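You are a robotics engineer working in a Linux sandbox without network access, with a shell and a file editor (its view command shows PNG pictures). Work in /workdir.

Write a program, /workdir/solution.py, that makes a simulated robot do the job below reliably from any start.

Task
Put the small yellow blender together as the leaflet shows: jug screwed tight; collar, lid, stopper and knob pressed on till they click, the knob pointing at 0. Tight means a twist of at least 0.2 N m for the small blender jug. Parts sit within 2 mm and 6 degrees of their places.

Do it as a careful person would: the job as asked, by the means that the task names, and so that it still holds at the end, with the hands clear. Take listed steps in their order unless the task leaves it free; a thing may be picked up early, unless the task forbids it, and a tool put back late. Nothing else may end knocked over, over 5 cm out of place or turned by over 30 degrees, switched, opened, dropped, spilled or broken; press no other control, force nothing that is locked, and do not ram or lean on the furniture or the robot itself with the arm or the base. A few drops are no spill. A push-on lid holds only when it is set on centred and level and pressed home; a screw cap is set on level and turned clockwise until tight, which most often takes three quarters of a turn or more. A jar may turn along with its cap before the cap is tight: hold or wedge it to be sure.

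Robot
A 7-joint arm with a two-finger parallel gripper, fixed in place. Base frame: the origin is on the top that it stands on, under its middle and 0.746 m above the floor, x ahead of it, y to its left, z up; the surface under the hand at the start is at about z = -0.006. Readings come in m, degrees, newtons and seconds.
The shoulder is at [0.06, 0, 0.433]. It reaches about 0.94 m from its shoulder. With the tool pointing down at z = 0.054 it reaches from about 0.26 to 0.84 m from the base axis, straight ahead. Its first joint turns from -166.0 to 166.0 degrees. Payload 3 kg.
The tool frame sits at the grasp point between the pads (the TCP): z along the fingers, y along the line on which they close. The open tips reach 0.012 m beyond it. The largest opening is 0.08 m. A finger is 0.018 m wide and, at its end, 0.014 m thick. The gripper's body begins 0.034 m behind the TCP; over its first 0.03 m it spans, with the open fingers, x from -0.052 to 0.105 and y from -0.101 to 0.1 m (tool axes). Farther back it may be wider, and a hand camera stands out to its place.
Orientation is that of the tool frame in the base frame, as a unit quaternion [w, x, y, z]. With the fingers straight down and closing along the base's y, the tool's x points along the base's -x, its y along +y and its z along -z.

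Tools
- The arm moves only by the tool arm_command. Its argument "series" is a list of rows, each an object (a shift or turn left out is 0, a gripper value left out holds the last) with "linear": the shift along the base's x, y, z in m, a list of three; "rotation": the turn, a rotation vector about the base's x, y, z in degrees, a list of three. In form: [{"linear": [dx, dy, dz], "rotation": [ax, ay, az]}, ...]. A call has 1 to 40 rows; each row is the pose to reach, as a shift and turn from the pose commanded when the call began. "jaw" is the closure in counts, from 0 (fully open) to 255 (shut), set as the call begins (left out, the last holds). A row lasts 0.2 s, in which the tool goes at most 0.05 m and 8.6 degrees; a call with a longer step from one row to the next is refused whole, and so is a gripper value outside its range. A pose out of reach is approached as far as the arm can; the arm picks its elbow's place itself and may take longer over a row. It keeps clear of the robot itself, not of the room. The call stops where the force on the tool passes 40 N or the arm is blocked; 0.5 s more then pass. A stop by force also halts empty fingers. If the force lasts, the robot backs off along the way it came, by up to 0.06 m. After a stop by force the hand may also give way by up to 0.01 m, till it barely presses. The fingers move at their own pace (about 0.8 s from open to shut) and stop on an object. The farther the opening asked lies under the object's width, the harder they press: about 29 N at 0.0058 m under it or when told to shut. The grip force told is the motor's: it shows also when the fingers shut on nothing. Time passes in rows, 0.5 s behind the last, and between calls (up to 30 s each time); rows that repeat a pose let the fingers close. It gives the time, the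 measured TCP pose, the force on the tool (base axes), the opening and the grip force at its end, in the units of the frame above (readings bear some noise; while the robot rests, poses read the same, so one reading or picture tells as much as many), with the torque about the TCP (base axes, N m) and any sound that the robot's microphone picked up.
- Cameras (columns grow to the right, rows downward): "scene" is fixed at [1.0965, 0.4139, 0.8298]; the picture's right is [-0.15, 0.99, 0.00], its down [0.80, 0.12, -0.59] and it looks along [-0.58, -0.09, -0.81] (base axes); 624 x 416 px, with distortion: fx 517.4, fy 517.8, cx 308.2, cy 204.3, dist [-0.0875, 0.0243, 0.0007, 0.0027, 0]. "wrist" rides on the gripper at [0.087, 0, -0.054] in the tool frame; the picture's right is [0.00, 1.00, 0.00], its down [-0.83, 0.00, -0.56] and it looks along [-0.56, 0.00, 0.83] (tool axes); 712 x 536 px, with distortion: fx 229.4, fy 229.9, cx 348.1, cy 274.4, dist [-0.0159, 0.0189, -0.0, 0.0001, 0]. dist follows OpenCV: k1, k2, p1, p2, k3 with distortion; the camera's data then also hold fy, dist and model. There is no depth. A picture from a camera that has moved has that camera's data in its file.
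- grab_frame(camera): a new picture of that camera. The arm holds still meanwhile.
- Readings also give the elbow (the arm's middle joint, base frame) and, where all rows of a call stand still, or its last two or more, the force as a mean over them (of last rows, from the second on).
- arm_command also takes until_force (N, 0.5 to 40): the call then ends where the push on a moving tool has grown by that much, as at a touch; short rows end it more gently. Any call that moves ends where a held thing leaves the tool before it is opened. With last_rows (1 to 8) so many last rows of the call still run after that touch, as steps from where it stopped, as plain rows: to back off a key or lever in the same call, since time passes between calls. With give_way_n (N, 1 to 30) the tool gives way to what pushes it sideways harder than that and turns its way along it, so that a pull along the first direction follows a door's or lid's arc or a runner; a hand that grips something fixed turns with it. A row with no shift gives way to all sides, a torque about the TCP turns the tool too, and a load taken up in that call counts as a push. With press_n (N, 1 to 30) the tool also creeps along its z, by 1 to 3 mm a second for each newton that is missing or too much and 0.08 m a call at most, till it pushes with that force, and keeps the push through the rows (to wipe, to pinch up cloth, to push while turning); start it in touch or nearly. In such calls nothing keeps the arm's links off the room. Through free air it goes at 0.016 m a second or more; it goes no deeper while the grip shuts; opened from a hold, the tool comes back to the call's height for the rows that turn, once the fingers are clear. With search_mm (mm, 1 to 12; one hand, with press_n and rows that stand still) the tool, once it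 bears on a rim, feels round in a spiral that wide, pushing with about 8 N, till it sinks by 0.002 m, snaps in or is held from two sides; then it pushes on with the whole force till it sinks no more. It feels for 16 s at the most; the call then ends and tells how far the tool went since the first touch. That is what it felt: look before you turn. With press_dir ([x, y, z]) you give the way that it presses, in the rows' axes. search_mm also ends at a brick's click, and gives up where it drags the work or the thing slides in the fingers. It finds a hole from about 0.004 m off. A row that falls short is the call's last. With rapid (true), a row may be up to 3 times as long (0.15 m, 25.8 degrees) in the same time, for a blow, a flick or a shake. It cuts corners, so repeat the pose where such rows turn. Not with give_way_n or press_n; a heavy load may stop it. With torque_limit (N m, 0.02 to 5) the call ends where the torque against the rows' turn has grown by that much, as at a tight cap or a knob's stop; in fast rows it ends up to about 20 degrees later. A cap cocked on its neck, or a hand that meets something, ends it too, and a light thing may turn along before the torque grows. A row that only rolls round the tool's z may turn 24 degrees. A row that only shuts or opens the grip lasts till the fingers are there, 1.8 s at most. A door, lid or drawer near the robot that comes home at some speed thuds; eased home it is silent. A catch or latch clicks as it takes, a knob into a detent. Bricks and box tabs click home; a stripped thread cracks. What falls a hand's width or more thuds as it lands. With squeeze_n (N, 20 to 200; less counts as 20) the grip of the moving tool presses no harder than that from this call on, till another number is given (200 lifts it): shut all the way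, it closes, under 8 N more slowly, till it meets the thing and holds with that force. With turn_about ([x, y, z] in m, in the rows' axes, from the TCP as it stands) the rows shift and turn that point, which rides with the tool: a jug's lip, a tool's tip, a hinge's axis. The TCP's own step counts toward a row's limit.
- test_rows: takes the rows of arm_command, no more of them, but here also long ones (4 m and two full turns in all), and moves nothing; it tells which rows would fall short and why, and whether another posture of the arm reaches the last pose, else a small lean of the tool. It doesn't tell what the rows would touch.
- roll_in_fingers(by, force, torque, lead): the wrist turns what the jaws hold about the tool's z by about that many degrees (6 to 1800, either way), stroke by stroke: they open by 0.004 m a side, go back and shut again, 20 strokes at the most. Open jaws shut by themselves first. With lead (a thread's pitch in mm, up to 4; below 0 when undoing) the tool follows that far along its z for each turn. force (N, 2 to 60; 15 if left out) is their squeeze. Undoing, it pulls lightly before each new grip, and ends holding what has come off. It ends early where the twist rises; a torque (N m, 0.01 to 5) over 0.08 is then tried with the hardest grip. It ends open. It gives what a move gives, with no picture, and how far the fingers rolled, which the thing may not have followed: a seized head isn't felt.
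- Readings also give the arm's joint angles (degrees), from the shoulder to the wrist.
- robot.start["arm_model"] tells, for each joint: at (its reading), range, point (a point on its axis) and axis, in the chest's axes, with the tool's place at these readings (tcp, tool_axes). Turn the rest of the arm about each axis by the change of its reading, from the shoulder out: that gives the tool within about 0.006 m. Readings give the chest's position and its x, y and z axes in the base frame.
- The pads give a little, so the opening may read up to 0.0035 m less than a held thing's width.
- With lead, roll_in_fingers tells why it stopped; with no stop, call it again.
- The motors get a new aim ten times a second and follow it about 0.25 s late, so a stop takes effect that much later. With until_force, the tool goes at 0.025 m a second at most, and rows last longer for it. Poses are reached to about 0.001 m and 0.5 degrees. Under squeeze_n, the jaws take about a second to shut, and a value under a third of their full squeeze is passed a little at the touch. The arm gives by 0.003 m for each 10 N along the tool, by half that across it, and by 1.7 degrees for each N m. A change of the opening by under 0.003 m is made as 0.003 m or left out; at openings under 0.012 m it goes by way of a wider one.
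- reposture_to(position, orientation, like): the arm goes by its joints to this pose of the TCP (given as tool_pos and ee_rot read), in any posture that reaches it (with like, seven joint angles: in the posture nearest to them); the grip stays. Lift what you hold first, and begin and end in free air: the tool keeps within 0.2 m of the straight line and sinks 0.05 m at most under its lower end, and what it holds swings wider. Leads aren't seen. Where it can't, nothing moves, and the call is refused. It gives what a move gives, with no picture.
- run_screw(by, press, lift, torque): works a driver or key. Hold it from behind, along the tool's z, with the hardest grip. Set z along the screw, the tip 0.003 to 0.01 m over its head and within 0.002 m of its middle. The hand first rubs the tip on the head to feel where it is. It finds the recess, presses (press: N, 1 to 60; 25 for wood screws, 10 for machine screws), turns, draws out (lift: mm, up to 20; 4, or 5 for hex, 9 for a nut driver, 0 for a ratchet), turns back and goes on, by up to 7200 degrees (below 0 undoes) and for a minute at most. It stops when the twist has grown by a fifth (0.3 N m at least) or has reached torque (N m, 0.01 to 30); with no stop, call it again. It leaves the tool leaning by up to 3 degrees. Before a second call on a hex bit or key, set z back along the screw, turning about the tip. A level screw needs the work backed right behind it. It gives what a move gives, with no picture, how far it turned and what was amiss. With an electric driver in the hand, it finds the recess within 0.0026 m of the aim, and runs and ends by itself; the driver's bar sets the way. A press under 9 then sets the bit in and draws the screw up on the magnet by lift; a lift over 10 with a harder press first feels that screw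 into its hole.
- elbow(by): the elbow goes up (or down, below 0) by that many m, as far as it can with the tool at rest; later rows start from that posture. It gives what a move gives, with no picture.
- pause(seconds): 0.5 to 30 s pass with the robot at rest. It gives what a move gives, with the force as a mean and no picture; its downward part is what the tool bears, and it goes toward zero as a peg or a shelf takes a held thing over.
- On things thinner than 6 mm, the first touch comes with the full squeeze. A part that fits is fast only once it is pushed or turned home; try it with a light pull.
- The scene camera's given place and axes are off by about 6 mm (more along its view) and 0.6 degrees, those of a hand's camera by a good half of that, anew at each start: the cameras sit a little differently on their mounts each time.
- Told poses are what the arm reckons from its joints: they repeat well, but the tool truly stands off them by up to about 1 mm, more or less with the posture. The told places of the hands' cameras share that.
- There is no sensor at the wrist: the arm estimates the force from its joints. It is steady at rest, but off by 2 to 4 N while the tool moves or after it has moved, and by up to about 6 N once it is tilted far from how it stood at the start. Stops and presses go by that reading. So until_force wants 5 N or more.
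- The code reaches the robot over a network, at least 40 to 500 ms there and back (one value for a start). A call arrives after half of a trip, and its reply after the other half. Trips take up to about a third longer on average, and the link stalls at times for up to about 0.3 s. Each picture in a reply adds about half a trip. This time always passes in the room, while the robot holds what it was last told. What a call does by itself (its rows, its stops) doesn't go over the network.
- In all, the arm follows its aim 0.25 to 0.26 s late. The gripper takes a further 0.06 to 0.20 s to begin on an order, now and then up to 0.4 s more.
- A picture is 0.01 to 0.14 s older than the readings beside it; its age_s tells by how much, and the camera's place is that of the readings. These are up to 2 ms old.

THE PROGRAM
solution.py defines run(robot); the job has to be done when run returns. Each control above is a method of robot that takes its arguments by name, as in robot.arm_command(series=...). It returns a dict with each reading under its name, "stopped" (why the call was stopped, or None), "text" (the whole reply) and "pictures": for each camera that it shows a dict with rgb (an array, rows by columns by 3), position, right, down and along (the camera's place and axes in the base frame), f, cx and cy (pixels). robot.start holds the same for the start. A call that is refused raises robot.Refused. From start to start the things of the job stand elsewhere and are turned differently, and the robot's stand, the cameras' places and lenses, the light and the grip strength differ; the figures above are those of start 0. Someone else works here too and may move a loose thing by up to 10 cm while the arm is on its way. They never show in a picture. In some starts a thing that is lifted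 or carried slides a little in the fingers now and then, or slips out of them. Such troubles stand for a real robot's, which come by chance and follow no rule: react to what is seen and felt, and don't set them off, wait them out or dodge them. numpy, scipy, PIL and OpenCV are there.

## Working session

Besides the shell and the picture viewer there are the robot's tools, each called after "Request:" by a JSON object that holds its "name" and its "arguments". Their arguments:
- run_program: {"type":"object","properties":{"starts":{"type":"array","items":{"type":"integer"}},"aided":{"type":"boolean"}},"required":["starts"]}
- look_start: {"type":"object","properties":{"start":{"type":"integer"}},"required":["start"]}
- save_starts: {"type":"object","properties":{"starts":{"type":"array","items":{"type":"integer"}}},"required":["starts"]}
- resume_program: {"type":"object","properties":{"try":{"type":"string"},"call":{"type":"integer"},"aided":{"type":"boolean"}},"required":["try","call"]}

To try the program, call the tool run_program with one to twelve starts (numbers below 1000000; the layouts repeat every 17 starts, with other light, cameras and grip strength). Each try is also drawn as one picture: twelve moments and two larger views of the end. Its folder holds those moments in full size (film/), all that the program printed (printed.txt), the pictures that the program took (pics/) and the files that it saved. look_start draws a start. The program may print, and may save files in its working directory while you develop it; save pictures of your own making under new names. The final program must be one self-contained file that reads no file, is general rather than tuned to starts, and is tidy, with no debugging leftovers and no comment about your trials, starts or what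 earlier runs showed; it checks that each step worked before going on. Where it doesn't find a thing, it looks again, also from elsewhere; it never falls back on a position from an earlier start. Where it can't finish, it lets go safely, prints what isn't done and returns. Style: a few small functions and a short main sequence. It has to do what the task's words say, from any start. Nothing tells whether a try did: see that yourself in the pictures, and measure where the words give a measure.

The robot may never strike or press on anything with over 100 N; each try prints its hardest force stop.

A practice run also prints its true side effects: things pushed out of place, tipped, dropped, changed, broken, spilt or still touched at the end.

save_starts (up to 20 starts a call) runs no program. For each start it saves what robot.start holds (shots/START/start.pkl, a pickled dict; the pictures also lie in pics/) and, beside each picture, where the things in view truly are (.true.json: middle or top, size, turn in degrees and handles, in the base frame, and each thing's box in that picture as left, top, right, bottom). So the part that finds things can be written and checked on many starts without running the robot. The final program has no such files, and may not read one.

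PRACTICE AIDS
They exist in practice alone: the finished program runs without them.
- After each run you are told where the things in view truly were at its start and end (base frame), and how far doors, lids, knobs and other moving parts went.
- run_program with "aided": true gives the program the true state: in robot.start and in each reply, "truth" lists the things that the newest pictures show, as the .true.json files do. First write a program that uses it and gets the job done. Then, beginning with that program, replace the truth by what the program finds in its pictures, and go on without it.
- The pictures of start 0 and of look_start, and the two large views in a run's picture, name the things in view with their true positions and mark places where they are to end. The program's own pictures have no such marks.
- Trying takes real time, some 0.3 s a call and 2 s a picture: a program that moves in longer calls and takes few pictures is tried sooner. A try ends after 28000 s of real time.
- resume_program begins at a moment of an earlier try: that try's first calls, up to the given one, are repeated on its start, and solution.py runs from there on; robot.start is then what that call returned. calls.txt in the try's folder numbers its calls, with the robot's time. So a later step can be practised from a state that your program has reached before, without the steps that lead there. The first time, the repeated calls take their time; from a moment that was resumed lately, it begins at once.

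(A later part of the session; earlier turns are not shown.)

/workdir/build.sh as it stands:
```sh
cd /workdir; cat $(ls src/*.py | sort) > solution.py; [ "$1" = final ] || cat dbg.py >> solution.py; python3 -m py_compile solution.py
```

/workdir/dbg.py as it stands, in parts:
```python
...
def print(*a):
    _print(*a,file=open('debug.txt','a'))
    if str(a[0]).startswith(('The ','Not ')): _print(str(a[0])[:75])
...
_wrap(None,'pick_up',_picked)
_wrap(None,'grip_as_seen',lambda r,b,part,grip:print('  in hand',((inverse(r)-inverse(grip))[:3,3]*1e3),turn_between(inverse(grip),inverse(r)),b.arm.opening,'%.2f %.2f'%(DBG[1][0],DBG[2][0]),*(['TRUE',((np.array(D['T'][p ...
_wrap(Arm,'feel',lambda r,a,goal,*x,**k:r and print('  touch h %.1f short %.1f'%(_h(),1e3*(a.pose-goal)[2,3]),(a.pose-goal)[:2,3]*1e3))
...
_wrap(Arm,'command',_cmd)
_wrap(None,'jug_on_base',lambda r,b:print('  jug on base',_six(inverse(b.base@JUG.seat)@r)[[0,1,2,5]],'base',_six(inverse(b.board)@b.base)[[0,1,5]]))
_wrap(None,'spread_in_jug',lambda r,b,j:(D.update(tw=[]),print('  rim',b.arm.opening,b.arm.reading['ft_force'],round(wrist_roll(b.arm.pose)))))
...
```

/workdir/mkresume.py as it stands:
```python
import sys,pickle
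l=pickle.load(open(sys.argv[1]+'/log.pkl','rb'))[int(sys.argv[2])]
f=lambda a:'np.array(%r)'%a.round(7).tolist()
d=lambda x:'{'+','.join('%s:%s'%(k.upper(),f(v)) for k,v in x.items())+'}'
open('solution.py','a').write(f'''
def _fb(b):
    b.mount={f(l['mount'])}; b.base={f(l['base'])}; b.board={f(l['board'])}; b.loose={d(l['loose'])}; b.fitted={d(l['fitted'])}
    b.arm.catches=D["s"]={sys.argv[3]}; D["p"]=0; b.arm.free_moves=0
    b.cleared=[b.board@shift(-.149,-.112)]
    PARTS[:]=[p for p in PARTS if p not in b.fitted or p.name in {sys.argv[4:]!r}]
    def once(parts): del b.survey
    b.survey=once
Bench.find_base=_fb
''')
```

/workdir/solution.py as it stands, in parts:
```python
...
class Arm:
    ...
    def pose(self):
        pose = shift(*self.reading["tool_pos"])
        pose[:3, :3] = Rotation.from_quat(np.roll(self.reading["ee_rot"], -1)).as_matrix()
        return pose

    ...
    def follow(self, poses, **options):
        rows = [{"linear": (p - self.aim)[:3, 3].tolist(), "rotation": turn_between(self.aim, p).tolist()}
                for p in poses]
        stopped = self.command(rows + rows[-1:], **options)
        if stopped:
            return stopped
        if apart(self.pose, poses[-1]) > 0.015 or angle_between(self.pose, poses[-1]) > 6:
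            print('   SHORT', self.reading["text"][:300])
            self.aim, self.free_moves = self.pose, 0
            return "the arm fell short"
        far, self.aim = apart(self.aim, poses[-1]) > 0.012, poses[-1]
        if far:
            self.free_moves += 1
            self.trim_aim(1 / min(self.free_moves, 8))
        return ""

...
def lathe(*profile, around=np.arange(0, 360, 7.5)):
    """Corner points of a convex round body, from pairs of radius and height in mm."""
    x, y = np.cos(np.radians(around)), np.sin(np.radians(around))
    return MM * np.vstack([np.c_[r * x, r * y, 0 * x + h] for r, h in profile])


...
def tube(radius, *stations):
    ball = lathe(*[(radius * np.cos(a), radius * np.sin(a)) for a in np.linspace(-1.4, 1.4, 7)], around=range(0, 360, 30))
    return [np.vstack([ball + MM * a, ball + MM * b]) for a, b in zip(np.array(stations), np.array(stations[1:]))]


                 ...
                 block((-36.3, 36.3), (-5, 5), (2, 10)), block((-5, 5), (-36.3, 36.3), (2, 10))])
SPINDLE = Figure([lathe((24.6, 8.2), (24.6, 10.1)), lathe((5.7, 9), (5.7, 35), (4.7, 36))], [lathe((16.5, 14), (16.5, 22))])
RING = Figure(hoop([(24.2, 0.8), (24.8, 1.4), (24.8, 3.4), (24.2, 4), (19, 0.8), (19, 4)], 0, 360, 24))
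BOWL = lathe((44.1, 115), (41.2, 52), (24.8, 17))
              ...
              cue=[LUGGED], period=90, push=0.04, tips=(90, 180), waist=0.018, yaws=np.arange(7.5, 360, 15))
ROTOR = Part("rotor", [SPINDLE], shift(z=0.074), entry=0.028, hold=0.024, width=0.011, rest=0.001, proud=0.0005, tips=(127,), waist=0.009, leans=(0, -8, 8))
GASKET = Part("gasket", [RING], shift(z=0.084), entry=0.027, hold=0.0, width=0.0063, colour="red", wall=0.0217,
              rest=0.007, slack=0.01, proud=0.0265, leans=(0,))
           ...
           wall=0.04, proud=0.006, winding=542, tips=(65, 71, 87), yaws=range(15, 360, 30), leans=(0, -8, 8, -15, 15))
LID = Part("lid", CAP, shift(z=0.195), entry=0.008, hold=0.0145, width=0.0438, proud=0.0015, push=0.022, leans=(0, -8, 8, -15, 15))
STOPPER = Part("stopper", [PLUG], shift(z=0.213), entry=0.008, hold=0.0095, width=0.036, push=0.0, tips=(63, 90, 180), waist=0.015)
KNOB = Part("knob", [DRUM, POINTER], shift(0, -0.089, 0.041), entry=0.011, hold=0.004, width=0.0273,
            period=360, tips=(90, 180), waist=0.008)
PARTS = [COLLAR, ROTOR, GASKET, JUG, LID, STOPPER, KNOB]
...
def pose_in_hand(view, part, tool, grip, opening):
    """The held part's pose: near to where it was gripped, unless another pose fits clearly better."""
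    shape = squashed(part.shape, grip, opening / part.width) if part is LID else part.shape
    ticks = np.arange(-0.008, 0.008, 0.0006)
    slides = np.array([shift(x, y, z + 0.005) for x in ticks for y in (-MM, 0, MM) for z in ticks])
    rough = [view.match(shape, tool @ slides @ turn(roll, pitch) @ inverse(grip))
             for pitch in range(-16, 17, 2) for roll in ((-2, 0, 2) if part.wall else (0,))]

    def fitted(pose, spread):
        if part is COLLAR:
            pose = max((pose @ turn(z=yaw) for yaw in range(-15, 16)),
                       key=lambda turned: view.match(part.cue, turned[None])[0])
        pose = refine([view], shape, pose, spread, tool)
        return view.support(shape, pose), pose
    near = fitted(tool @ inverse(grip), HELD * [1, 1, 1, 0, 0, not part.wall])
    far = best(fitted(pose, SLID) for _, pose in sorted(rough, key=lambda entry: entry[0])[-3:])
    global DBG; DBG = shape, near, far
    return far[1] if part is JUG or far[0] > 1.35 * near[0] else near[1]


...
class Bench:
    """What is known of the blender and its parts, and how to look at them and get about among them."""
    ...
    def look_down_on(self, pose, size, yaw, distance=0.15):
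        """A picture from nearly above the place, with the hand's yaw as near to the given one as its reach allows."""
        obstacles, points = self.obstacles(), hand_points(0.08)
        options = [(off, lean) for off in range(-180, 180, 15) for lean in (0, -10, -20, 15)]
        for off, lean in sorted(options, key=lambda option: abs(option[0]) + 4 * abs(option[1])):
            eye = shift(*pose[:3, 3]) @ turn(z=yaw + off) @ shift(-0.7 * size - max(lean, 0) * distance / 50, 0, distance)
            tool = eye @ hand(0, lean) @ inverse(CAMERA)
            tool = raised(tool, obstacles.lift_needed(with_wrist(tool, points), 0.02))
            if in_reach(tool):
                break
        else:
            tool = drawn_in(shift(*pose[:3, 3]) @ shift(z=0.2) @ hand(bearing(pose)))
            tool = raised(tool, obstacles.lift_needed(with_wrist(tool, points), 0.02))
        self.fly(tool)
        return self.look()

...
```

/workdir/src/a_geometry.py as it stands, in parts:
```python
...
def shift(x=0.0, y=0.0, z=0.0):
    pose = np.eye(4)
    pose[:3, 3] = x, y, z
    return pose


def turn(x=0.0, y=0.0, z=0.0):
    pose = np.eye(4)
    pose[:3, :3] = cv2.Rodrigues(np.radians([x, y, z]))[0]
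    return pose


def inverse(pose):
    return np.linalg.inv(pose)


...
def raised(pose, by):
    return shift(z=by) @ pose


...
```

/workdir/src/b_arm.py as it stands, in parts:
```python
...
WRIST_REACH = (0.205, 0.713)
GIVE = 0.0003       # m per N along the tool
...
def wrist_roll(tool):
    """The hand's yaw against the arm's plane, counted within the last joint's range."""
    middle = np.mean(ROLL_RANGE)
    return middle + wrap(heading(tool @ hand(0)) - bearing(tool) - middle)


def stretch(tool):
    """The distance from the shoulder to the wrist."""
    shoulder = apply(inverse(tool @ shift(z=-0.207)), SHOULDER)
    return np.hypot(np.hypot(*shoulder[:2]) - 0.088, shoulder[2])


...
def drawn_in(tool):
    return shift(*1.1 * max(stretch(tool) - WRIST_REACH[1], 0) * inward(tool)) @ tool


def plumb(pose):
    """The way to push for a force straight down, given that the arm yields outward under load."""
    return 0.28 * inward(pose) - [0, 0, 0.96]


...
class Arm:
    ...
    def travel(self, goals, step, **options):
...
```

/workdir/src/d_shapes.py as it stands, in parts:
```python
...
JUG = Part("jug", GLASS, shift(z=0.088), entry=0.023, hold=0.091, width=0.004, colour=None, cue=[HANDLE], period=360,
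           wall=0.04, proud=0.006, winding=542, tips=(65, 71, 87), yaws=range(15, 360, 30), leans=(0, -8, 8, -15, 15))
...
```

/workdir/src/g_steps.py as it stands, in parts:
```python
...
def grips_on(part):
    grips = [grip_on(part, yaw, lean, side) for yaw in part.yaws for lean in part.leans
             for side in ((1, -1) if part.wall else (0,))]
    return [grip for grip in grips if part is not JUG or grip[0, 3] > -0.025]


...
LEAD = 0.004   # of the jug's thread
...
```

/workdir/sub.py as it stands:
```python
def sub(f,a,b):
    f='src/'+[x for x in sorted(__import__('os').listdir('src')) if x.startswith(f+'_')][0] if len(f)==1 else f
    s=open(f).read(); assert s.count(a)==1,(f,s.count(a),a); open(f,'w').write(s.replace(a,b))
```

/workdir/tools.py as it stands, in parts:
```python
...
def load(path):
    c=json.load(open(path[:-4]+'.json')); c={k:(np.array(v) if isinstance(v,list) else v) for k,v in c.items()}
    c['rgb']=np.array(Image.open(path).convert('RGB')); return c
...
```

```bash
cd /workdir && for d in runs/058* runs/064*; do echo -n "${d#*start} "; grep -A3 'stroke' $d/debug.txt | grep -E 'stroke|jug on' | tail -2 | tr '\n' ' ' | sed 's/  */ /g; s/jug on base//' | cut -c1-210; echo; done | grep .
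```

```text
100  stroke 548 [-0.14 0.02 -0.05 0.08 0.15 0.15 0.21 0.19 0.11 0.24 0.34 0.17 0.32 0.53 0.86] [-2.2 0.1 6.4]  [ 0. 0. 0.51 -0.26] base [ 0.05 0.06 -1.91] 
101  stroke 543 [-0.04 0.12 0.2 0.11 0.17 0.26 0.22 0.34 0.34 0.35 0.37 0.75] [-1.5 0.4 5.6]  [0. 0. 0.15 0.81] base [-0.63 -0.1 -0.06] 
102  stroke 541 [0.03 0.13 0.23 0.21 0.14 0.34 0.23 0.12 0.23 0.26 0.62] [1.7 4.7 2.4]  [-0. 0. 0.08 2.12] base [ 0.25 0.06 -0.07] 
103  stroke 544 [0.09 0.07 0.25 0.18 0.17 0.29 0.21 0.34 0.27 0.22 0.37 0.43 0.87] [ 0.6 -2.3 5.8]  [ 0. 0. 1.65 -22.21] base [0. 0.57 0. ] 
104  stroke 542 [0.05 0.16 0.2 0.19 0.28 0.29 0.33 0.35 0.27 0.31 0.31 0.77] [-1.9 -1.2 6.1]  [0. 0. 0.19 0.16] base [ 0.04 0.11 -0.6 ] 
105  stroke 543 [0. 0.15 0.17 0.27 0.28 0.16 0.3 0.22 0.47 0.32 0.4 0.61] [ 0. -1.3 3.5]  [ 0. 0. -0.21 1.77] base [-2.03 -0.06 -0.41] 
106  stroke 544 [0.04 0.01 0.11 0.24 0.24 0.28 0.32 0.31 0.27 0.26 0.29 0.53 0.97] [-3.1 -3.3 5.2]  [-0. -0. -0. 0.16] base [ 0.12 -0.25 -1.1 ] 
107  stroke 543 [0.14 0.24 0.29 0.37 0.37 0.38 0.4 0.46 0.52 0.49 0.53 0.72] [-1.4 -0.4 3.3]  [-0. 0. 1.33 10.59] base [-0.71 -0.79 -0.23] 
108  stroke 542 [0.17 0.33 0.47 0.39 0.39 0.36 0.18 0.41 0.34 0.22 0.6 0.97] [-0.2 0.1 2.8]  [ 0. 0. 0.27 -0.51] base [ 0.04 0.9 -2. ] 
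109  stroke 542 [-0.06 -0.01 0.08 0.14 0.14 0.22 0.28 0.35 0.38 0.33 0.36 0.79] [-1.8 0. 1.9]  [-0. 0. 0.12 2.55] base [ 0.04 0.92 -0.44] 
110  stroke 543 [0.14 0.23 0.25 0.3 0.25 0.21 0.39 0.4 0.32 0.4 0.43 0.85] [ 2.3 -0.2 6.1]  [ 0. -0. 0.27 -0.2 ] base [-0.71 -0.73 -0.23] 
111  stroke 538 [0.21 0.28 0.38 0.39 0.34 0.39 0.48 0.47 0.62] [-0.5 -1.4 4.6]  [ 0. -0. 0.06 7.14] base [ 0.01 0.48 -0.19] 
112  stroke 542 [0.11 0.18 0.35 0.32 0.29 0.31 0.33 0.42 0.36 0.41 0.4 0.94] [-4.8 -0.8 5.6]  [ 0. 0. 0.4 -0.04] base [ 0.23 -0.11 -0.75] 
113  stroke 543 [0.21 0.33 0.27 0.25 0.37 0.35 0.29 0.4 0.45 0.45 0.43 0.8 ] [-1.6 0.3 7.9]  [ 0. -0. -0.16 1.41] base [-1.21 -1. -0.73] 
114  stroke 546 [0.07 0.2 0.21 0.3 0.29 0.36 0.29 0.42 0.38 0.31 0.33 0.36 0.65 0.92] [ 0.2 -0.6 2.2]  [ 0. -0. 0.41 3.07] base [-0.6 0.31 -2.17] 
115  stroke 544 [0.06 0.22 0.17 0.19 0.22 0.29 0.23 0.33 0.3 0.28 0.38 0.38 0.97] [-1.9 0. 6.5]  [0. 0. 0.26 2.99] base [ 0.34 -0.4 -0.76] 
116  stroke 546 [0.07 0.19 0.23 0.22 0.22 0.28 0.29 0.31 0.35 0.37 0.36 0.39 0.5 1.01] [ 0.3 -0.3 0.4]  [0. 0. 0.23 0.15] base [-0.05 0.19 -1.02] 
117  stroke 544 [0.13 0.11 0.14 0.27 0.25 0.37 0.25 0.31 0.41 0.29 0.26 0.46 1.1 ] [-2.2 -1.2 4.9]  [0. 0. 0.29 0.21] base [ 0.02 0.72 -1.96] 
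118  stroke 546 [0.01 0.08 0.03 0.12 0.08 0.22 0.21 0.26 0.14 0.17 0.28 0.6 0.67 0.86] [-2.9 -3.1 5.1]  [0. 0. 0.17 0.03] base [-0.18 -0.51 -3.85] 
119  stroke 543 [0.02 0.11 0.2 0.46 0.11 0.3 0.51 0.56 0.46 0.22 0.36 0.85] [-0.7 -0.5 3.9]  [ 0. 0. -0.1 1.4] base [-0.11 0.49 -1.08] 
120  stroke 546 [0. 0.13 0.2 0.29 0.28 0.39 0.4 0.36 0.41 0.51 0.56 0.56 0.49 0.78] [-2.8 -1.6 3.5]  [ 0. 0. 0.02 -2.19] base [-2.13 0.88 -3.56] 
121  stroke 542 [-0.07 0.11 0.12 0.26 0.31 0.29 0.31 0.28 0.23 0.21 0.34 0.79] [-4.8 -1.6 4.4]  [0. 0. 0.14 0.04] base [-0.07 1.21 -0.8 ] 
122  stroke 544 [0.05 0.09 0.13 0.22 0.25 0.33 0.29 0.34 0.29 0.27 0.33 0.54 0.94] [-0.4 1.5 4.2]  [0. 0. 0.22 2.94] base [-0.52 0.11 -1.75] 
123 
```

```bash
cd /workdir && ls runs/058_start111 runs/058_start111/film | head -30; for s in 058_start103 058_start107 058_start111 064_start114; do grep -A2 'stroke' runs/$s/debug.txt | tail -3| sed 's/  */ /g' | cut -c1-200; done
```

```text
runs/058_start111:
calls.txt
debug.txt
film
film.png
log.pkl
pics
printed.txt
solution.py

runs/058_start111/film:
00_0s.png
01_24s.png
02_57s.png
03_98s.png
04_132s.png
05_166s.png
06_201s.png
07_253s.png
08_323s.png
09_399s.png
10_494s.png
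11_570s.png
 stroke 544 [0.09 0.07 0.25 0.18 0.17 0.29 0.21 0.34 0.27 0.22 0.37 0.43 0.87] [ 0.6 -2.3 5.8]
 jug on base [ 0. 0. 1.65 -22.21] base [0. 0.57 0. ]
 inspect 0.81 [-0.99 4.05 -3.24] base [ 0.96 -3.07 -1.08]
 stroke 543 [0.14 0.24 0.29 0.37 0.37 0.38 0.4 0.46 0.52 0.49 0.53 0.72] [-1.4 -0.4 3.3]
 jug on base [-0. 0. 1.33 10.59] base [-0.71 -0.79 -0.23]
 inspect 0.85 [-0.75 4.59 3.25] base [ 0.38 -4.6 -0.62]
 stroke 538 [0.21 0.28 0.38 0.39 0.34 0.39 0.48 0.47 0.62] [-0.5 -1.4 4.6]
 jug on base [ 0. -0. 0.06 7.14] base [ 0.01 0.48 -0.19]
 inspect 0.88 [0.5 0.4 6.68] base [-0.49 0.02 0.33]
 stroke 546 [0.07 0.2 0.21 0.3 0.29 0.36 0.29 0.42 0.38 0.31 0.33 0.36 0.65 0.92] [ 0.2 -0.6 2.2]
 heard snap t 359.1 rows 2 ['jaw']
 jug on base [ 0. -0. 0.41 3.07] base [-0.6 0.31 -2.17]
```

```bash
cd /workdir && cat > e.py <<'E'
from sub import sub
sub('b','shift(*1.1 * max','shift(*1.15 * max')
sub('g','''        return [(pose @ grip, pose @ grip, grip) for grip in grips_on(part)]
''','''        tools = [drawn_in(pose @ grip) for grip in grips_on(part)
                 if stretch(pose @ grip) < WRIST_REACH[1] + part.width / 3]
        return [(tool, tool, inverse(pose) @ tool) for tool in tools]
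''')
sub('g','''    """One clockwise stroke, in small steps near the thread's end. Tells whether the jug got tight."""
    arm, end = bench.arm, max(JUG.winding + 12, bench.wound + 20)
''','''    """One clockwise stroke, in small steps near the thread's end. Tells whether the twist has leapt up there.

    While the jug runs stiffly the hand bears down more and more, so that the motor base does not turn along.
    """
    arm, end, twists = bench.arm, max(JUG.winding + 12, bench.wound + 16), [0.0]
''')
sub('g','''        arm.travel([raised(arm.aim, -LEAD * angle / 360) @ turn(z=angle)], 0.01, **{"torque_limit": 0.5} if angle > 2 else {})
        bench.wound += roll - wrist_roll(arm.pose)
        if arm.reading["torque"][2] > TIGHT:
''','''        tool = raised(arm.aim, -LEAD * angle / 360) @ turn(z=angle)
        if angle > 2:
            arm.travel([tool], 0.01, torque_limit=STIFF)
        else:
            arm.travel([shift(*1.5 * GIVE * plumb(tool)) @ tool if twists[-1] > STIFF else tool], 0.01)
        bench.wound += roll - wrist_roll(arm.pose)
        twists.append(arm.reading["torque"][2])
        if twists[-1] > max(TIGHT, np.median(twists[-7:]) + 0.25):
''')
sub('g','''TIGHT = 0.7    # N m as read, which leaves room for the reading's error
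''','''STIFF = 0.5    # N m as read
TIGHT = 0.7    # N m as read, which leaves room for the reading's error
''')
E
python3 e.py; bash build.sh; python3 mkresume.py runs/070_start123 25 2
```

```text
(no output)
```

Request:
{"name": "resume_program", "arguments": {"try": "070_start123", "call": 189}}

```text
start 123: the program ran to its end; ended at 533 s after 36 calls; force stops 5, the hardest at 62 N; side effects: none; picture: runs/071_start123/film.png
truly, at the start (base frame, m): yellow motor base middle [0.46, 0.324, 0.05], turned 42.0 degrees; steel rotor middle [0.33, 0.095, 0.028], turned 42.0 degrees; rubber gasket middle [0.286, 0.218, 0.017], turned 42.0 degrees; screw collar middle [0.404, 0.163, 0.024], turned 54.0 degrees; small blender jug middle [0.567, 0.459, 0.066], turned 62.0 degrees; small jug lid middle [0.69, 0.547, 0.022], turned 42.0 degrees; white stopper middle [0.709, 0.422, 0.02], turned 42.0 degrees; speed knob middle [0.635, 0.354, 0.017], turned 92.0 degrees; small blender leaflet middle [0.178, 0.491, 0.131], turned 25.0 degrees
truly, at the end (base frame, m): yellow motor base middle [0.457, 0.323, 0.05], turned 38.0 degrees; steel rotor middle [0.722, 0.433, 0.029], turned 117.0 degrees; rubber gasket middle [0.722, 0.434, 0.023], turned -22.0 degrees; screw collar middle [0.721, 0.433, 0.024], turned 123.0 degrees; small blender jug middle [0.735, 0.418, 0.082], turned 132.0 degrees; small jug lid middle [0.69, 0.547, 0.022], turned 42.0 degrees; white stopper middle [0.709, 0.365, 0.02], turned -34.0 degrees; speed knob middle [0.635, 0.354, 0.017], turned 92.0 degrees; blue drying board middle [0.474, 0.308, 0.008], turned 42.0 degrees
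The stopper: stopped in row 5: the force on the tool passed its limit at 47
The stopper: stopped in row 5: the force on the tool passed its limit at 60
The stopper: stopped in row 5: the force on the tool passed its limit at 48
The stopper: stopped in row 5: the force on the tool passed its limit at 62
The stopper: the arm fell short
The stopper: the arm fell short
The stopper: stopped in row 5: the force on the tool passed its limit at 56
Not done: collar, rotor, gasket, jug, lid, stopper, knob (the stopper would
catches 2 pops 0
```

```bash
cd /workdir && tail -12 runs/070*/calls.txt | cut -c1-120; head -3 runs/070*/calls.txt | cut -c1-150; cut -c1-200 runs/071*/debug.txt | tail -32
```

```text
235 541.3 s arm_command
236 543.6 s arm_command
237 543.7 s grab_frame
238 545.1 s arm_command
239 547.2 s arm_command
240 547.3 s grab_frame
241 553.2 s arm_command
242 553.4 s grab_frame
243 565.4 s arm_command
244 566.9 s arm_command
245 567.1 s grab_frame
246 567.3 s grab_frame
1 1.2 s arm_command
2 1.4 s grab_frame
3 6.2 s arm_command
tool_pos: [0.7108, 0.4418, 0.1677]
ee_rot: [0.0, -0.706, 0.708, 0.002]
ft_force: [-0.6, 1.7, -0.2]
torque: [-0.31, 0.08, 0.03]
opening: 0.0462
grip_force: 0.0
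joint angles: [41.0, 66.7, -13.1, 52.4, 13.8, 62.1, -60.6]
elbow: [0.3149, 0.197, 0.4839]
joints allow a turn about the tool's 
   SHORT time_s: 524.8
tool_pos: [0.7117, 0.4442, 0.1511]
ee_rot: [0.002, 0.708, -0.706, -0.009]
ft_force: [-9.7, -3.0, 35.4]
torque: [-0.24, 1.03, 0.19]
opening: 0.0477
grip_force: 4.3
joint angles: [39.9, 70.3, -11.9, 48.2, 13.8, 63.1, -60.8]
elbow: [0.3201, 0.195, 0.4641]
joints allow a turn about the too
The stopper: the arm fell short
   SHORT time_s: 526.2
tool_pos: [0.7108, 0.4417, 0.1685]
ee_rot: [0.0, -0.706, 0.708, 0.0]
ft_force: [-0.8, 3.1, -1.7]
torque: [-0.44, -0.07, 0.07]
opening: 0.0462
grip_force: 0.1
joint angles: [42.1, 66.8, -15.1, 52.7, 15.6, 62.2, -61.3]
elbow: [0.3132, 0.1999, 0.4842]
joints allow a turn about the tool's 
The stopper: stopped in row 5: the force on the tool passed its limit at 56 N (the readings are from after the stop); the commanded pose is now the measured one
Not done: collar, rotor, gasket, jug, lid, stopper, knob (the stopper would not go on)
```

Request:
{"name": "resume_program", "arguments": {"try": "070_start123", "call": 242}}

```text
start 123: the program ran to its end; ended at 710 s after 79 calls; force stops 0; side effects: none; picture: runs/072_start123/film.png
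truly, at the start (base frame, m): yellow motor base middle [0.46, 0.324, 0.05], turned 42.0 degrees; steel rotor middle [0.33, 0.095, 0.028], turned 42.0 degrees; rubber gasket middle [0.286, 0.218, 0.017], turned 42.0 degrees; screw collar middle [0.404, 0.163, 0.024], turned 54.0 degrees; small blender jug middle [0.567, 0.459, 0.066], turned 62.0 degrees; small jug lid middle [0.69, 0.547, 0.022], turned 42.0 degrees; white stopper middle [0.709, 0.422, 0.02], turned 42.0 degrees; speed knob middle [0.635, 0.354, 0.017], turned 92.0 degrees; small blender leaflet middle [0.178, 0.491, 0.131], turned 25.0 degrees
truly, at the end (base frame, m): yellow motor base middle [0.457, 0.323, 0.05], turned 38.0 degrees; steel rotor middle [0.438, 0.346, 0.101], turned 35.0 degrees; rubber gasket middle [0.44, 0.345, 0.095], turned -110.0 degrees; screw collar middle [0.439, 0.345, 0.096], turned 36.0 degrees; small blender jug middle [0.424, 0.331, 0.154], turned 44.0 degrees; small jug lid middle [0.439, 0.345, 0.217], turned 38.0 degrees; white stopper middle [0.439, 0.345, 0.233], turned 49.0 degrees; speed knob middle [0.494, 0.275, 0.058], turned 40.0 degrees; blue drying board middle [0.474, 0.308, 0.008], turned 42.0 degrees
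catches 4 pops 0
```

```bash
cd /workdir && cut -c1-160 runs/072*/debug.txt | grep -v press | head -24
```

```text
  spot [555 #0] stopper 0.99 [ 334.45 -128.66    0.  ] 0
  spot [593 #1] stopper 0.99 [-148.23 -112.7     0.  ] 0
[604 #2] STOPPER yaw 3 lean 0 open 0.0355 F 28 dz 0.1
  in hand [-0.01  0.47 -0.24] [ 0.   -0.   -0.02] 0.0355 0.92 0.92
  touch h 235.5 short 3.7 [0.3  0.54]
  touch h 248.8 short 4.3 [0.91 0.69]
  inspect 1.00 [-0.64  3.7  -1.51] base [-0.64 -2.5  -4.33]
  spot [650 #6] knob 0.75 [ 149.48 -125.81    0.  ] 0
[661 #7] KNOB yaw 137 lean 22 open 0.0271 F 28 dz -0.2
  in hand [-0.01  0.45 -0.14] [ 0.    0.   -0.51] 0.0271 0.94 0.79
  touch h 60.4 short 3.8 [-0.45  0.2 ]
  inspect 0.85 [0.09 0.79 0.68] base [-1.32  0.35 -4.14]
  inspect 0.94 [ 0.07 -0.31  1.39] base [-1.62  0.19 -4.05]
  inspect 0.93 [ 0.05 -0.4   1.85] base [-1.54  0.66 -4.13]
```

```bash
cd /workdir && python3 - <<'E'
import pickle
l=pickle.load(open('runs/070_start123/log.pkl','rb'))
g=[int(x.split()[0]) for x in open('runs/070_start123/calls.txt') if 'grab' in x and int(x.split()[0])>90]
print([(i,e['tag'],g[i]) for i,e in enumerate(l) if e['part']=='jug'])
E
```

```text
[(9, 'locate', 142), (10, 'pick_up', 145), (11, 'grip_as_seen', 151), (12, 'jug_on_base', 158), (13, 'jug_on_base', 170), (14, 'jug_on_base', 194), (15, 'look_at_seat', 196)]
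```

```bash
cd /workdir && bash build.sh; python3 mkresume.py runs/070_start123 13 1 jug; cat >> solution.py <<'E'
PARTS[4:]=[]
_f0=Bench.find_base
def _f1(b): _f0(b); b.wound=305.
Bench.find_base=_f1
E
```

```text
(no output)
```

Request:
{"name": "resume_program", "arguments": {"try": "070_start123", "call": 170}}

```text
start 123: the program ran to its end; ended at 471 s after 36 calls; force stops 0; side effects: none; picture: runs/073_start123/film.png
truly, at the start (base frame, m): yellow motor base middle [0.46, 0.324, 0.05], turned 42.0 degrees; steel rotor middle [0.33, 0.095, 0.028], turned 42.0 degrees; rubber gasket middle [0.286, 0.218, 0.017], turned 42.0 degrees; screw collar middle [0.404, 0.163, 0.024], turned 54.0 degrees; small blender jug middle [0.567, 0.459, 0.066], turned 62.0 degrees; small jug lid middle [0.69, 0.547, 0.022], turned 42.0 degrees; white stopper middle [0.709, 0.422, 0.02], turned 42.0 degrees; speed knob middle [0.635, 0.354, 0.017], turned 92.0 degrees; small blender leaflet middle [0.178, 0.491, 0.131], turned 25.0 degrees
truly, at the end (base frame, m): yellow motor base middle [0.457, 0.321, 0.05], turned 37.0 degrees; steel rotor middle [0.439, 0.345, 0.101], turned 34.0 degrees; rubber gasket middle [0.44, 0.344, 0.095], turned -117.0 degrees; screw collar middle [0.439, 0.344, 0.096], turned 35.0 degrees; small blender jug middle [0.423, 0.332, 0.154], turned 37.0 degrees; small jug lid middle [0.69, 0.547, 0.022], turned 42.0 degrees; white stopper middle [0.709, 0.422, 0.02], turned 42.0 degrees; speed knob middle [0.635, 0.354, 0.017], turned 92.0 degrees; blue drying board middle [0.474, 0.308, 0.008], turned 42.0 degrees; small blender leaflet middle [0.178, 0.491, 0.131], turned 25.0 degrees
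catches 1 pops 1
```

```bash
cd /workdir && cut -c1-200 runs/073*/debug.txt | grep -v press | head -24
```

```text
  jug on base [   0.     -0.      2.75 -124.62] base [-0.2  -0.22 -0.36]
  rim 0.0512 [-1.1, 2.0, 4.2] 199
    heard pop t 427.0 rows 22 ['torque_limit']
   stroke 548 [-0.08 -0.01  0.12  0.52  0.59  0.54  0.45  0.5   0.65  0.71  0.6   0.64  0.7   0.75  0.75  0.83  0.9   1.47] [-4.4 -2.3 14.1]
    heard snap t 455.8 rows 2 ['jaw']
  jug on base [-0.   -0.   -0.05  1.12] base [-1.45  0.08 -5.59]
  inspect 0.91 [-0.64  3.77 -0.39] base [-1.04 -3.68 -5.55]
```

```bash
cd /workdir && cat > e.py <<'E'
from sub import sub
sub('b','''            print('   SHORT', self.reading["text"][:300])\n''','')
sub('e','''    global DBG; DBG = shape, near, far\n''','')
sub('dbg.py',"""'%.2f %.2f'%(DBG[1][0],DBG[2][0]),""",'')
sub('c','''    ball = lathe(*[(radius * np.cos(a), radius * np.sin(a)) for a in np.linspace(-1.4, 1.4, 7)], around=range(0, 360, 30))
''','''    profile = [(radius * np.cos(a), radius * np.sin(a)) for a in np.linspace(-1.4, 1.4, 7)]
    ball = lathe(*profile, around=range(0, 360, 30))
''')
sub('d','''lathe((5.7, 9), (5.7, 35), (4.7, 36))], [lathe''','''lathe((5.7, 9), (5.7, 35), (4.7, 36))],
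                 [lathe''')
sub('d','''rest=0.001, proud=0.0005, tips''','''rest=0.001,
             proud=0.0005, tips''')
sub('d','''proud=0.0015, push=0.022, leans''','''proud=0.0015, push=0.022,
           leans''')
sub('d','''width=0.036, push=0.0, tips''','''width=0.036, push=0.0,
               tips''')
sub('f','''            eye = shift(*pose[:3, 3]) @ turn(z=yaw + off) @ shift(-0.7 * size - max(lean, 0) * distance / 50, 0, distance)
''','''            back = 0.7 * size + max(lean, 0) * distance / 50
            eye = shift(*pose[:3, 3]) @ turn(z=yaw + off) @ shift(-back, 0, distance)
''')
E
python3 e.py; bash build.sh final; awk 'length>120{print FILENAME":"FNR": "$0}' solution.py; python3 -m pyflakes solution.py 2>&1 | head; python3 - <<'E'
import re
s=open('solution.py').read()
for n in set(re.findall(r'def (\w+)',s))|set(re.findall(r'^([A-Z_]+) =',s,re.M)):
    if len(re.findall(r'\b'+n+r'\b',s))<2: print('unused',n)
E
bash build.sh
```

```text
solution.py:536: HANDLE = Figure(tube(5.8, (-48, 0, 104), (-64, 0, 104), (-73, 0, 101), (-76, 0, 92), (-74, 0, 66), (-64, 0, 56)), [BOWL])
solution.py:767:         self.arm.move(*[raised(pose, lift) for pose, lift in zip(way, ramps.max(1))], goal, step=0.02 if part else 0.035)
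python3.13: No module named pyflakes
unused run
```

Request:
{"name": "run_program", "arguments": {"starts": [124,125,126,127,128,129,130,131,132,133,134,135]}}

```text
start 124: the program ran to its end; ended at 559 s after 260 calls; force stops 0; side effects: none; picture: runs/074_start124/film.png
truly, at the start (base frame, m): yellow motor base middle [0.436, 0.35, 0.051], turned 46.0 degrees; steel rotor middle [0.32, 0.114, 0.029], turned 46.0 degrees; rubber gasket middle [0.269, 0.234, 0.019], turned 46.0 degrees; screw collar middle [0.39, 0.186, 0.025], turned 58.0 degrees; small blender jug middle [0.535, 0.492, 0.067], turned 66.0 degrees; small jug lid middle [0.651, 0.587, 0.023], turned 46.0 degrees; white stopper middle [0.678, 0.464, 0.021], turned 46.0 degrees; speed knob middle [0.609, 0.392, 0.018], turned 96.0 degrees; small blender leaflet middle [0.207, 0.547, 0.133], turned 59.0 degrees; blue drying board middle [0.451, 0.336, 0.009], turned 46.0 degrees
truly, at the end (base frame, m): yellow motor base middle [0.435, 0.35, 0.051], turned 45.0 degrees; steel rotor middle [0.415, 0.37, 0.102], turned 46.0 degrees; rubber gasket middle [0.415, 0.37, 0.096], turned 42.0 degrees; screw collar middle [0.414, 0.37, 0.097], turned 43.0 degrees; small blender jug middle [0.4, 0.355, 0.155], turned 46.0 degrees; small jug lid middle [0.414, 0.37, 0.218], turned 52.0 degrees; white stopper middle [0.414, 0.37, 0.234], turned 46.0 degrees; speed knob middle [0.478, 0.308, 0.059], turned 46.0 degrees; blue drying board middle [0.451, 0.336, 0.009], turned 46.0 degrees
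catches 4 pops 1

start 125: the program ran to its end; ended at 829 s after 299 calls; force stops 0; side effects: none; picture: runs/074_start125/film.png
truly, at the start (base frame, m): yellow motor base middle [0.53, 0.189, 0.049], turned 30.0 degrees; steel rotor middle [0.354, -0.007, 0.026], turned 30.0 degrees; rubber gasket middle [0.337, 0.122, 0.016], turned 30.0 degrees; screw collar middle [0.441, 0.043, 0.022], turned 42.0 degrees; small blender jug middle [0.664, 0.298, 0.065], turned 50.0 degrees; small jug lid middle [0.802, 0.357, 0.02], turned 30.0 degrees; white stopper middle [0.794, 0.232, 0.019], turned 30.0 degrees; speed knob middle [0.708, 0.181, 0.016], turned 80.0 degrees; small blender leaflet middle [0.395, 0.418, 0.13], turned 26.0 degrees; blue drying board middle [0.54, 0.171, 0.007], turned 30.0 degrees
truly, at the end (base frame, m): yellow motor base middle [0.529, 0.189, 0.049], turned 30.0 degrees; steel rotor middle [0.515, 0.214, 0.099], turned 29.0 degrees; rubber gasket middle [0.515, 0.214, 0.093], turned 30.0 degrees; screw collar middle [0.515, 0.214, 0.094], turned 29.0 degrees; small blender jug middle [0.497, 0.204, 0.153], turned 30.0 degrees; small jug lid middle [0.515, 0.214, 0.215], turned 29.0 degrees; white stopper middle [0.515, 0.214, 0.231], turned 27.0 degrees; speed knob middle [0.56, 0.137, 0.056], turned 31.0 degrees; blue drying board middle [0.54, 0.171, 0.007], turned 30.0 degrees; small blender leaflet middle [0.395, 0.418, 0.13], turned 26.0 degrees
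The lid: stopped in row 13: the held thing left the tool; the commanded pos
catches 4 pops 1

start 126: the program ran to its end; ended at 562 s after 258 calls; force stops 0; side effects: none; picture: runs/074_start126/film.png
truly, at the start (base frame, m): yellow motor base middle [0.44, -0.34, 0.047], turned -31.0 degrees; steel rotor middle [0.184, -0.283, 0.024], turned -31.0 degrees; rubber gasket middle [0.288, -0.205, 0.014], turned -31.0 degrees; screw collar middle [0.27, -0.334, 0.02], turned -19.0 degrees; small blender jug middle [0.601, -0.404, 0.063], turned -11.0 degrees; small jug lid middle [0.72, -0.496, 0.018], turned -31.0 degrees; white stopper middle [0.607, -0.55, 0.017], turned -31.0 degrees; speed knob middle [0.521, -0.499, 0.014], turned 19.0 degrees; small blender leaflet middle [0.557, -0.075, 0.128], turned -43.0 degrees
truly, at the end (base frame, m): yellow motor base middle [0.44, -0.34, 0.047], turned -32.0 degrees; steel rotor middle [0.454, -0.315, 0.097], turned -32.0 degrees; rubber gasket middle [0.454, -0.316, 0.091], turned -28.0 degrees; screw collar middle [0.455, -0.315, 0.092], turned -34.0 degrees; small blender jug middle [0.437, -0.305, 0.151], turned -31.0 degrees; small jug lid middle [0.455, -0.315, 0.213], turned -32.0 degrees; white stopper middle [0.455, -0.315, 0.229], turned -33.0 degrees; speed knob middle [0.408, -0.391, 0.054], turned -32.0 degrees; blue drying board middle [0.43, -0.358, 0.005], turned -31.0 degrees; small blender leaflet middle [0.557, -0.075, 0.128], turned -43.0 degrees
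The knob: it has been moved
catches 4 pops 2

start 127: the program ran to its end; ended at 581 s after 255 calls; force stops 0; side effects: none; picture: runs/074_start127/film.png
truly, at the start (base frame, m): yellow motor base middle [0.433, 0.366, 0.047], turned 49.0 degrees; steel rotor middle [0.329, 0.125, 0.024], turned 49.0 degrees; rubber gasket middle [0.272, 0.242, 0.014], turned 49.0 degrees; screw collar middle [0.395, 0.2, 0.02], turned 61.0 degrees; small blender jug middle [0.525, 0.512, 0.063], turned 69.0 degrees; small jug lid middle [0.637, 0.612, 0.018], turned 49.0 degrees; white stopper middle [0.67, 0.491, 0.017], turned 49.0 degrees; speed knob middle [0.604, 0.415, 0.014], turned 99.0 degrees; blue drying board middle [0.449, 0.352, 0.005], turned 49.0 degrees
truly, at the end (base frame, m): yellow motor base middle [0.432, 0.365, 0.047], turned 47.0 degrees; steel rotor middle [0.41, 0.384, 0.097], turned 50.0 degrees; rubber gasket middle [0.412, 0.383, 0.091], turned 40.0 degrees; screw collar middle [0.411, 0.384, 0.092], turned 45.0 degrees; small blender jug middle [0.396, 0.37, 0.151], turned 45.0 degrees; small jug lid middle [0.411, 0.384, 0.213], turned 47.0 degrees; white stopper middle [0.411, 0.384, 0.229], turned 31.0 degrees; speed knob middle [0.476, 0.324, 0.054], turned 47.0 degrees; blue drying board middle [0.449, 0.352, 0.005], turned 49.0 degrees
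catches 4 pops 2

start 128: the program ran to its end; ended at 592 s after 277 calls; force stops 0; side effects: none; picture: runs/074_start128/film.png
truly, at the start (base frame, m): yellow motor base middle [0.416, 0.386, 0.048], turned 53.0 degrees; steel rotor middle [0.329, 0.138, 0.026], turned 53.0 degrees; rubber gasket middle [0.264, 0.251, 0.015], turned 53.0 degrees; screw collar middle [0.39, 0.218, 0.022], turned 65.0 degrees; small blender jug middle [0.499, 0.538, 0.064], turned 73.0 degrees; small jug lid middle [0.604, 0.646, 0.02], turned 53.0 degrees; white stopper middle [0.644, 0.527, 0.018], turned 53.0 degrees; speed knob middle [0.584, 0.447, 0.015], turned 103.0 degrees; blue drying board middle [0.433, 0.374, 0.006], turned 53.0 degrees
truly, at the end (base frame, m): yellow motor base middle [0.416, 0.385, 0.048], turned 52.0 degrees; steel rotor middle [0.393, 0.403, 0.099], turned 42.0 degrees; rubber gasket middle [0.394, 0.403, 0.092], turned 69.0 degrees; screw collar middle [0.393, 0.403, 0.094], turned 50.0 degrees; small blender jug middle [0.38, 0.388, 0.152], turned 50.0 degrees; small jug lid middle [0.393, 0.403, 0.215], turned 70.0 degrees; white stopper middle [0.393, 0.403, 0.23], turned 28.0 degrees; speed knob middle [0.463, 0.348, 0.056], turned 53.0 degrees; blue drying board middle [0.433, 0.374, 0.006], turned 53.0 degrees; small blender leaflet middle [0.215, 0.583, 0.129], turned 57.0 degrees
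The gasket: stopped in row 11: the held thing left the tool; the commanded 
The gasket: stopped in row 3: the held thing left the tool; the commanded p
catches 4 pops 1

start 129: the program ran to its end; ended at 525 s after 255 calls; force stops 1, the hardest at 40 N; side effects: none; picture: runs/074_start129/film.png
truly, at the start (base frame, m): yellow motor base middle [0.497, 0.294, 0.044], turned 39.0 degrees; steel rotor middle [0.353, 0.074, 0.021], turned 39.0 degrees; rubber gasket middle [0.317, 0.199, 0.011], turned 39.0 degrees; screw collar middle [0.431, 0.137, 0.017], turned 51.0 degrees; small blender jug middle [0.613, 0.422, 0.06], turned 59.0 degrees; small jug lid middle [0.741, 0.502, 0.015], turned 39.0 degrees; white stopper middle [0.752, 0.376, 0.014], turned 39.0 degrees; speed knob middle [0.674, 0.313, 0.011], turned 89.0 degrees; blue drying board middle [0.511, 0.278, 0.002], turned 39.0 degrees
truly, at the end (base frame, m): yellow motor base middle [0.497, 0.293, 0.044], turned 38.0 degrees; steel rotor middle [0.479, 0.316, 0.094], turned 29.0 degrees; rubber gasket middle [0.479, 0.316, 0.088], turned 42.0 degrees; screw collar middle [0.479, 0.316, 0.089], turned 36.0 degrees; small blender jug middle [0.462, 0.304, 0.148], turned 35.0 degrees; small jug lid middle [0.479, 0.316, 0.21], turned 29.0 degrees; white stopper middle [0.479, 0.316, 0.226], turned 18.0 degrees; speed knob middle [0.533, 0.246, 0.051], turned 40.0 degrees; blue drying board middle [0.511, 0.278, 0.002], turned 39.0 degrees
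catches 4 pops 1

start 130: the program ran to its end; ended at 492 s after 243 calls; force stops 0; side effects: none; picture: runs/074_start130/film.png
truly, at the start (base frame, m): yellow motor base middle [0.532, 0.242, 0.048], turned 29.0 degrees; steel rotor middle [0.354, 0.048, 0.026], turned 29.0 degrees; rubber gasket middle [0.339, 0.177, 0.015], turned 29.0 degrees; screw collar middle [0.441, 0.097, 0.022], turned 41.0 degrees; small blender jug middle [0.668, 0.349, 0.064], turned 49.0 degrees; small jug lid middle [0.807, 0.406, 0.02], turned 29.0 degrees; white stopper middle [0.797, 0.281, 0.018], turned 29.0 degrees; speed knob middle [0.71, 0.232, 0.015], turned 79.0 degrees
truly, at the end (base frame, m): yellow motor base middle [0.529, 0.24, 0.048], turned 25.0 degrees; steel rotor middle [0.516, 0.267, 0.099], turned 23.0 degrees; rubber gasket middle [0.517, 0.266, 0.092], turned 23.0 degrees; screw collar middle [0.516, 0.266, 0.094], turned 23.0 degrees; small blender jug middle [0.498, 0.257, 0.152], turned 28.0 degrees; small jug lid middle [0.516, 0.266, 0.215], turned 24.0 degrees; white stopper middle [0.516, 0.266, 0.23], turned 10.0 degrees; speed knob middle [0.554, 0.186, 0.056], turned 25.0 degrees; blue drying board middle [0.543, 0.223, 0.006], turned 29.0 degrees; small blender leaflet middle [0.382, 0.466, 0.129], turned 32.0 degrees
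catches 4 pops 1

start 131: the program ran to its end; ended at 597 s after 270 calls; force stops 0; side effects: none; picture: runs/074_start131/film.png
truly, at the start (base frame, m): yellow motor base middle [0.42, 0.381, 0.05], turned 50.0 degrees; steel rotor middle [0.321, 0.137, 0.027], turned 50.0 degrees; rubber gasket middle [0.261, 0.253, 0.017], turned 50.0 degrees; screw collar middle [0.385, 0.214, 0.023], turned 62.0 degrees; small blender jug middle [0.509, 0.529, 0.066], turned 70.0 degrees; small jug lid middle [0.619, 0.631, 0.021], turned 50.0 degrees; white stopper middle [0.654, 0.51, 0.02], turned 50.0 degrees; speed knob middle [0.59, 0.434, 0.017], turned 100.0 degrees; blue drying board middle [0.436, 0.367, 0.008], turned 50.0 degrees; small blender leaflet middle [0.214, 0.594, 0.131], turned 54.0 degrees
truly, at the end (base frame, m): yellow motor base middle [0.419, 0.38, 0.05], turned 49.0 degrees; steel rotor middle [0.397, 0.4, 0.1], turned 52.0 degrees; rubber gasket middle [0.398, 0.399, 0.094], turned 42.0 degrees; screw collar middle [0.398, 0.4, 0.095], turned 46.0 degrees; small blender jug middle [0.384, 0.384, 0.154], turned 48.0 degrees; small jug lid middle [0.398, 0.4, 0.216], turned 68.0 degrees; white stopper middle [0.398, 0.4, 0.232], turned 24.0 degrees; speed knob middle [0.464, 0.341, 0.057], turned 51.0 degrees; blue drying board middle [0.436, 0.367, 0.008], turned 50.0 degrees
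catches 4 pops 1

start 132: the program ran to its end; ended at 604 s after 278 calls; force stops 0; side effects: none; picture: runs/074_start132/film.png
truly, at the start (base frame, m): yellow motor base middle [0.56, 0.048, 0.045], turned 14.0 degrees; steel rotor middle [0.337, -0.092, 0.022], turned 14.0 degrees; rubber gasket middle [0.356, 0.037, 0.012], turned 14.0 degrees; screw collar middle [0.434, -0.067, 0.018], turned 26.0 degrees; small blender jug middle [0.719, 0.115, 0.061], turned 34.0 degrees; small jug lid middle [0.868, 0.134, 0.016], turned 14.0 degrees; white stopper middle [0.826, 0.015, 0.015], turned 14.0 degrees; speed knob middle [0.729, -0.009, 0.012], turned 64.0 degrees; small blender leaflet middle [0.472, 0.35, 0.126], turned 14.0 degrees
truly, at the end (base frame, m): yellow motor base middle [0.559, 0.048, 0.045], turned 14.0 degrees; steel rotor middle [0.553, 0.076, 0.095], turned 9.0 degrees; rubber gasket middle [0.553, 0.075, 0.089], turned 9.0 degrees; screw collar middle [0.553, 0.076, 0.09], turned 12.0 degrees; small blender jug middle [0.532, 0.072, 0.149], turned 13.0 degrees; small jug lid middle [0.553, 0.076, 0.211], turned 11.0 degrees; white stopper middle [0.553, 0.076, 0.227], turned 11.0 degrees; speed knob middle [0.574, -0.01, 0.052], turned 14.0 degrees; blue drying board middle [0.565, 0.027, 0.003], turned 14.0 degrees
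The rotor: stopped in row 4: the held thing left the tool; the commanded po
The rotor: stopped in row 4: the held thing left the tool; the commanded po
catches 4 pops 1

start 133: the program ran to its end; ended at 607 s after 274 calls; force stops 0; side effects: none; picture: runs/074_start133/film.png
truly, at the start (base frame, m): yellow motor base middle [0.534, 0.23, 0.045], turned 33.0 degrees; steel rotor middle [0.369, 0.026, 0.022], turned 33.0 degrees; rubber gasket middle [0.346, 0.153, 0.012], turned 33.0 degrees; screw collar middle [0.453, 0.08, 0.018], turned 45.0 degrees; small blender jug middle [0.663, 0.346, 0.061], turned 53.0 degrees; small jug lid middle [0.798, 0.412, 0.016], turned 33.0 degrees; white stopper middle [0.796, 0.286, 0.015], turned 33.0 degrees; speed knob middle [0.713, 0.231, 0.012], turned 83.0 degrees
truly, at the end (base frame, m): yellow motor base middle [0.535, 0.23, 0.045], turned 33.0 degrees; steel rotor middle [0.519, 0.256, 0.095], turned 35.0 degrees; rubber gasket middle [0.52, 0.255, 0.089], turned 33.0 degrees; screw collar middle [0.519, 0.255, 0.09], turned 31.0 degrees; small blender jug middle [0.501, 0.244, 0.148], turned 32.0 degrees; small jug lid middle [0.519, 0.255, 0.211], turned 35.0 degrees; white stopper middle [0.519, 0.255, 0.227], turned 21.0 degrees; speed knob middle [0.567, 0.179, 0.052], turned 33.0 degrees; blue drying board middle [0.546, 0.212, 0.003], turned 33.0 degrees
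catches 4 pops 1

start 134: the program ran to its end; ended at 560 s after 260 calls; force stops 0; side effects: none; picture: runs/074_start134/film.png
truly, at the start (base frame, m): yellow motor base middle [0.48, 0.294, 0.048], turned 41.0 degrees; steel rotor middle [0.344, 0.069, 0.025], turned 41.0 degrees; rubber gasket middle [0.304, 0.193, 0.015], turned 41.0 degrees; screw collar middle [0.42, 0.135, 0.021], turned 53.0 degrees; small blender jug middle [0.591, 0.427, 0.064], turned 61.0 degrees; small jug lid middle [0.716, 0.511, 0.019], turned 41.0 degrees; white stopper middle [0.732, 0.386, 0.018], turned 41.0 degrees; speed knob middle [0.656, 0.32, 0.015], turned 91.0 degrees; small blender leaflet middle [0.249, 0.485, 0.129], turned 39.0 degrees
truly, at the end (base frame, m): yellow motor base middle [0.48, 0.294, 0.048], turned 40.0 degrees; steel rotor middle [0.461, 0.316, 0.098], turned 31.0 degrees; rubber gasket middle [0.462, 0.315, 0.092], turned 37.0 degrees; screw collar middle [0.461, 0.316, 0.093], turned 38.0 degrees; small blender jug middle [0.445, 0.303, 0.151], turned 40.0 degrees; small jug lid middle [0.461, 0.316, 0.214], turned 38.0 degrees; white stopper middle [0.461, 0.316, 0.23], turned 22.0 degrees; speed knob middle [0.519, 0.248, 0.055], turned 41.0 degrees; blue drying board middle [0.494, 0.279, 0.006], turned 41.0 degrees
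The rotor: stopped in row 4: the held thing left the tool; the commanded po
catches 4 pops 2

start 135: the program ran to its end; ended at 708 s after 316 calls; force stops 0; side effects: none; picture: runs/074_start135/film.png
truly, at the start (base frame, m): yellow motor base middle [0.488, 0.316, 0.049], turned 41.0 degrees; steel rotor middle [0.354, 0.09, 0.026], turned 41.0 degrees; rubber gasket middle [0.312, 0.214, 0.016], turned 41.0 degrees; screw collar middle [0.429, 0.157, 0.022], turned 53.0 degrees; small blender jug middle [0.598, 0.449, 0.065], turned 61.0 degrees; small jug lid middle [0.722, 0.535, 0.02], turned 41.0 degrees; white stopper middle [0.739, 0.41, 0.019], turned 41.0 degrees; speed knob middle [0.664, 0.343, 0.016], turned 91.0 degrees; small blender leaflet middle [0.3, 0.571, 0.13], turned 40.0 degrees
truly, at the end (base frame, m): yellow motor base middle [0.488, 0.316, 0.049], turned 41.0 degrees; steel rotor middle [0.469, 0.339, 0.099], turned 36.0 degrees; rubber gasket middle [0.469, 0.338, 0.093], turned -47.0 degrees; screw collar middle [0.469, 0.338, 0.094], turned 40.0 degrees; small blender jug middle [0.454, 0.324, 0.153], turned 43.0 degrees; small jug lid middle [0.469, 0.338, 0.215], turned 41.0 degrees; white stopper middle [0.469, 0.338, 0.231], turned 23.0 degrees; speed knob middle [0.527, 0.27, 0.056], turned 43.0 degrees; blue drying board middle [0.502, 0.301, 0.007], turned 41.0 degrees
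The gasket: stopped in row 7: the held thing left the tool; the commanded p
catches 4 pops 1
```

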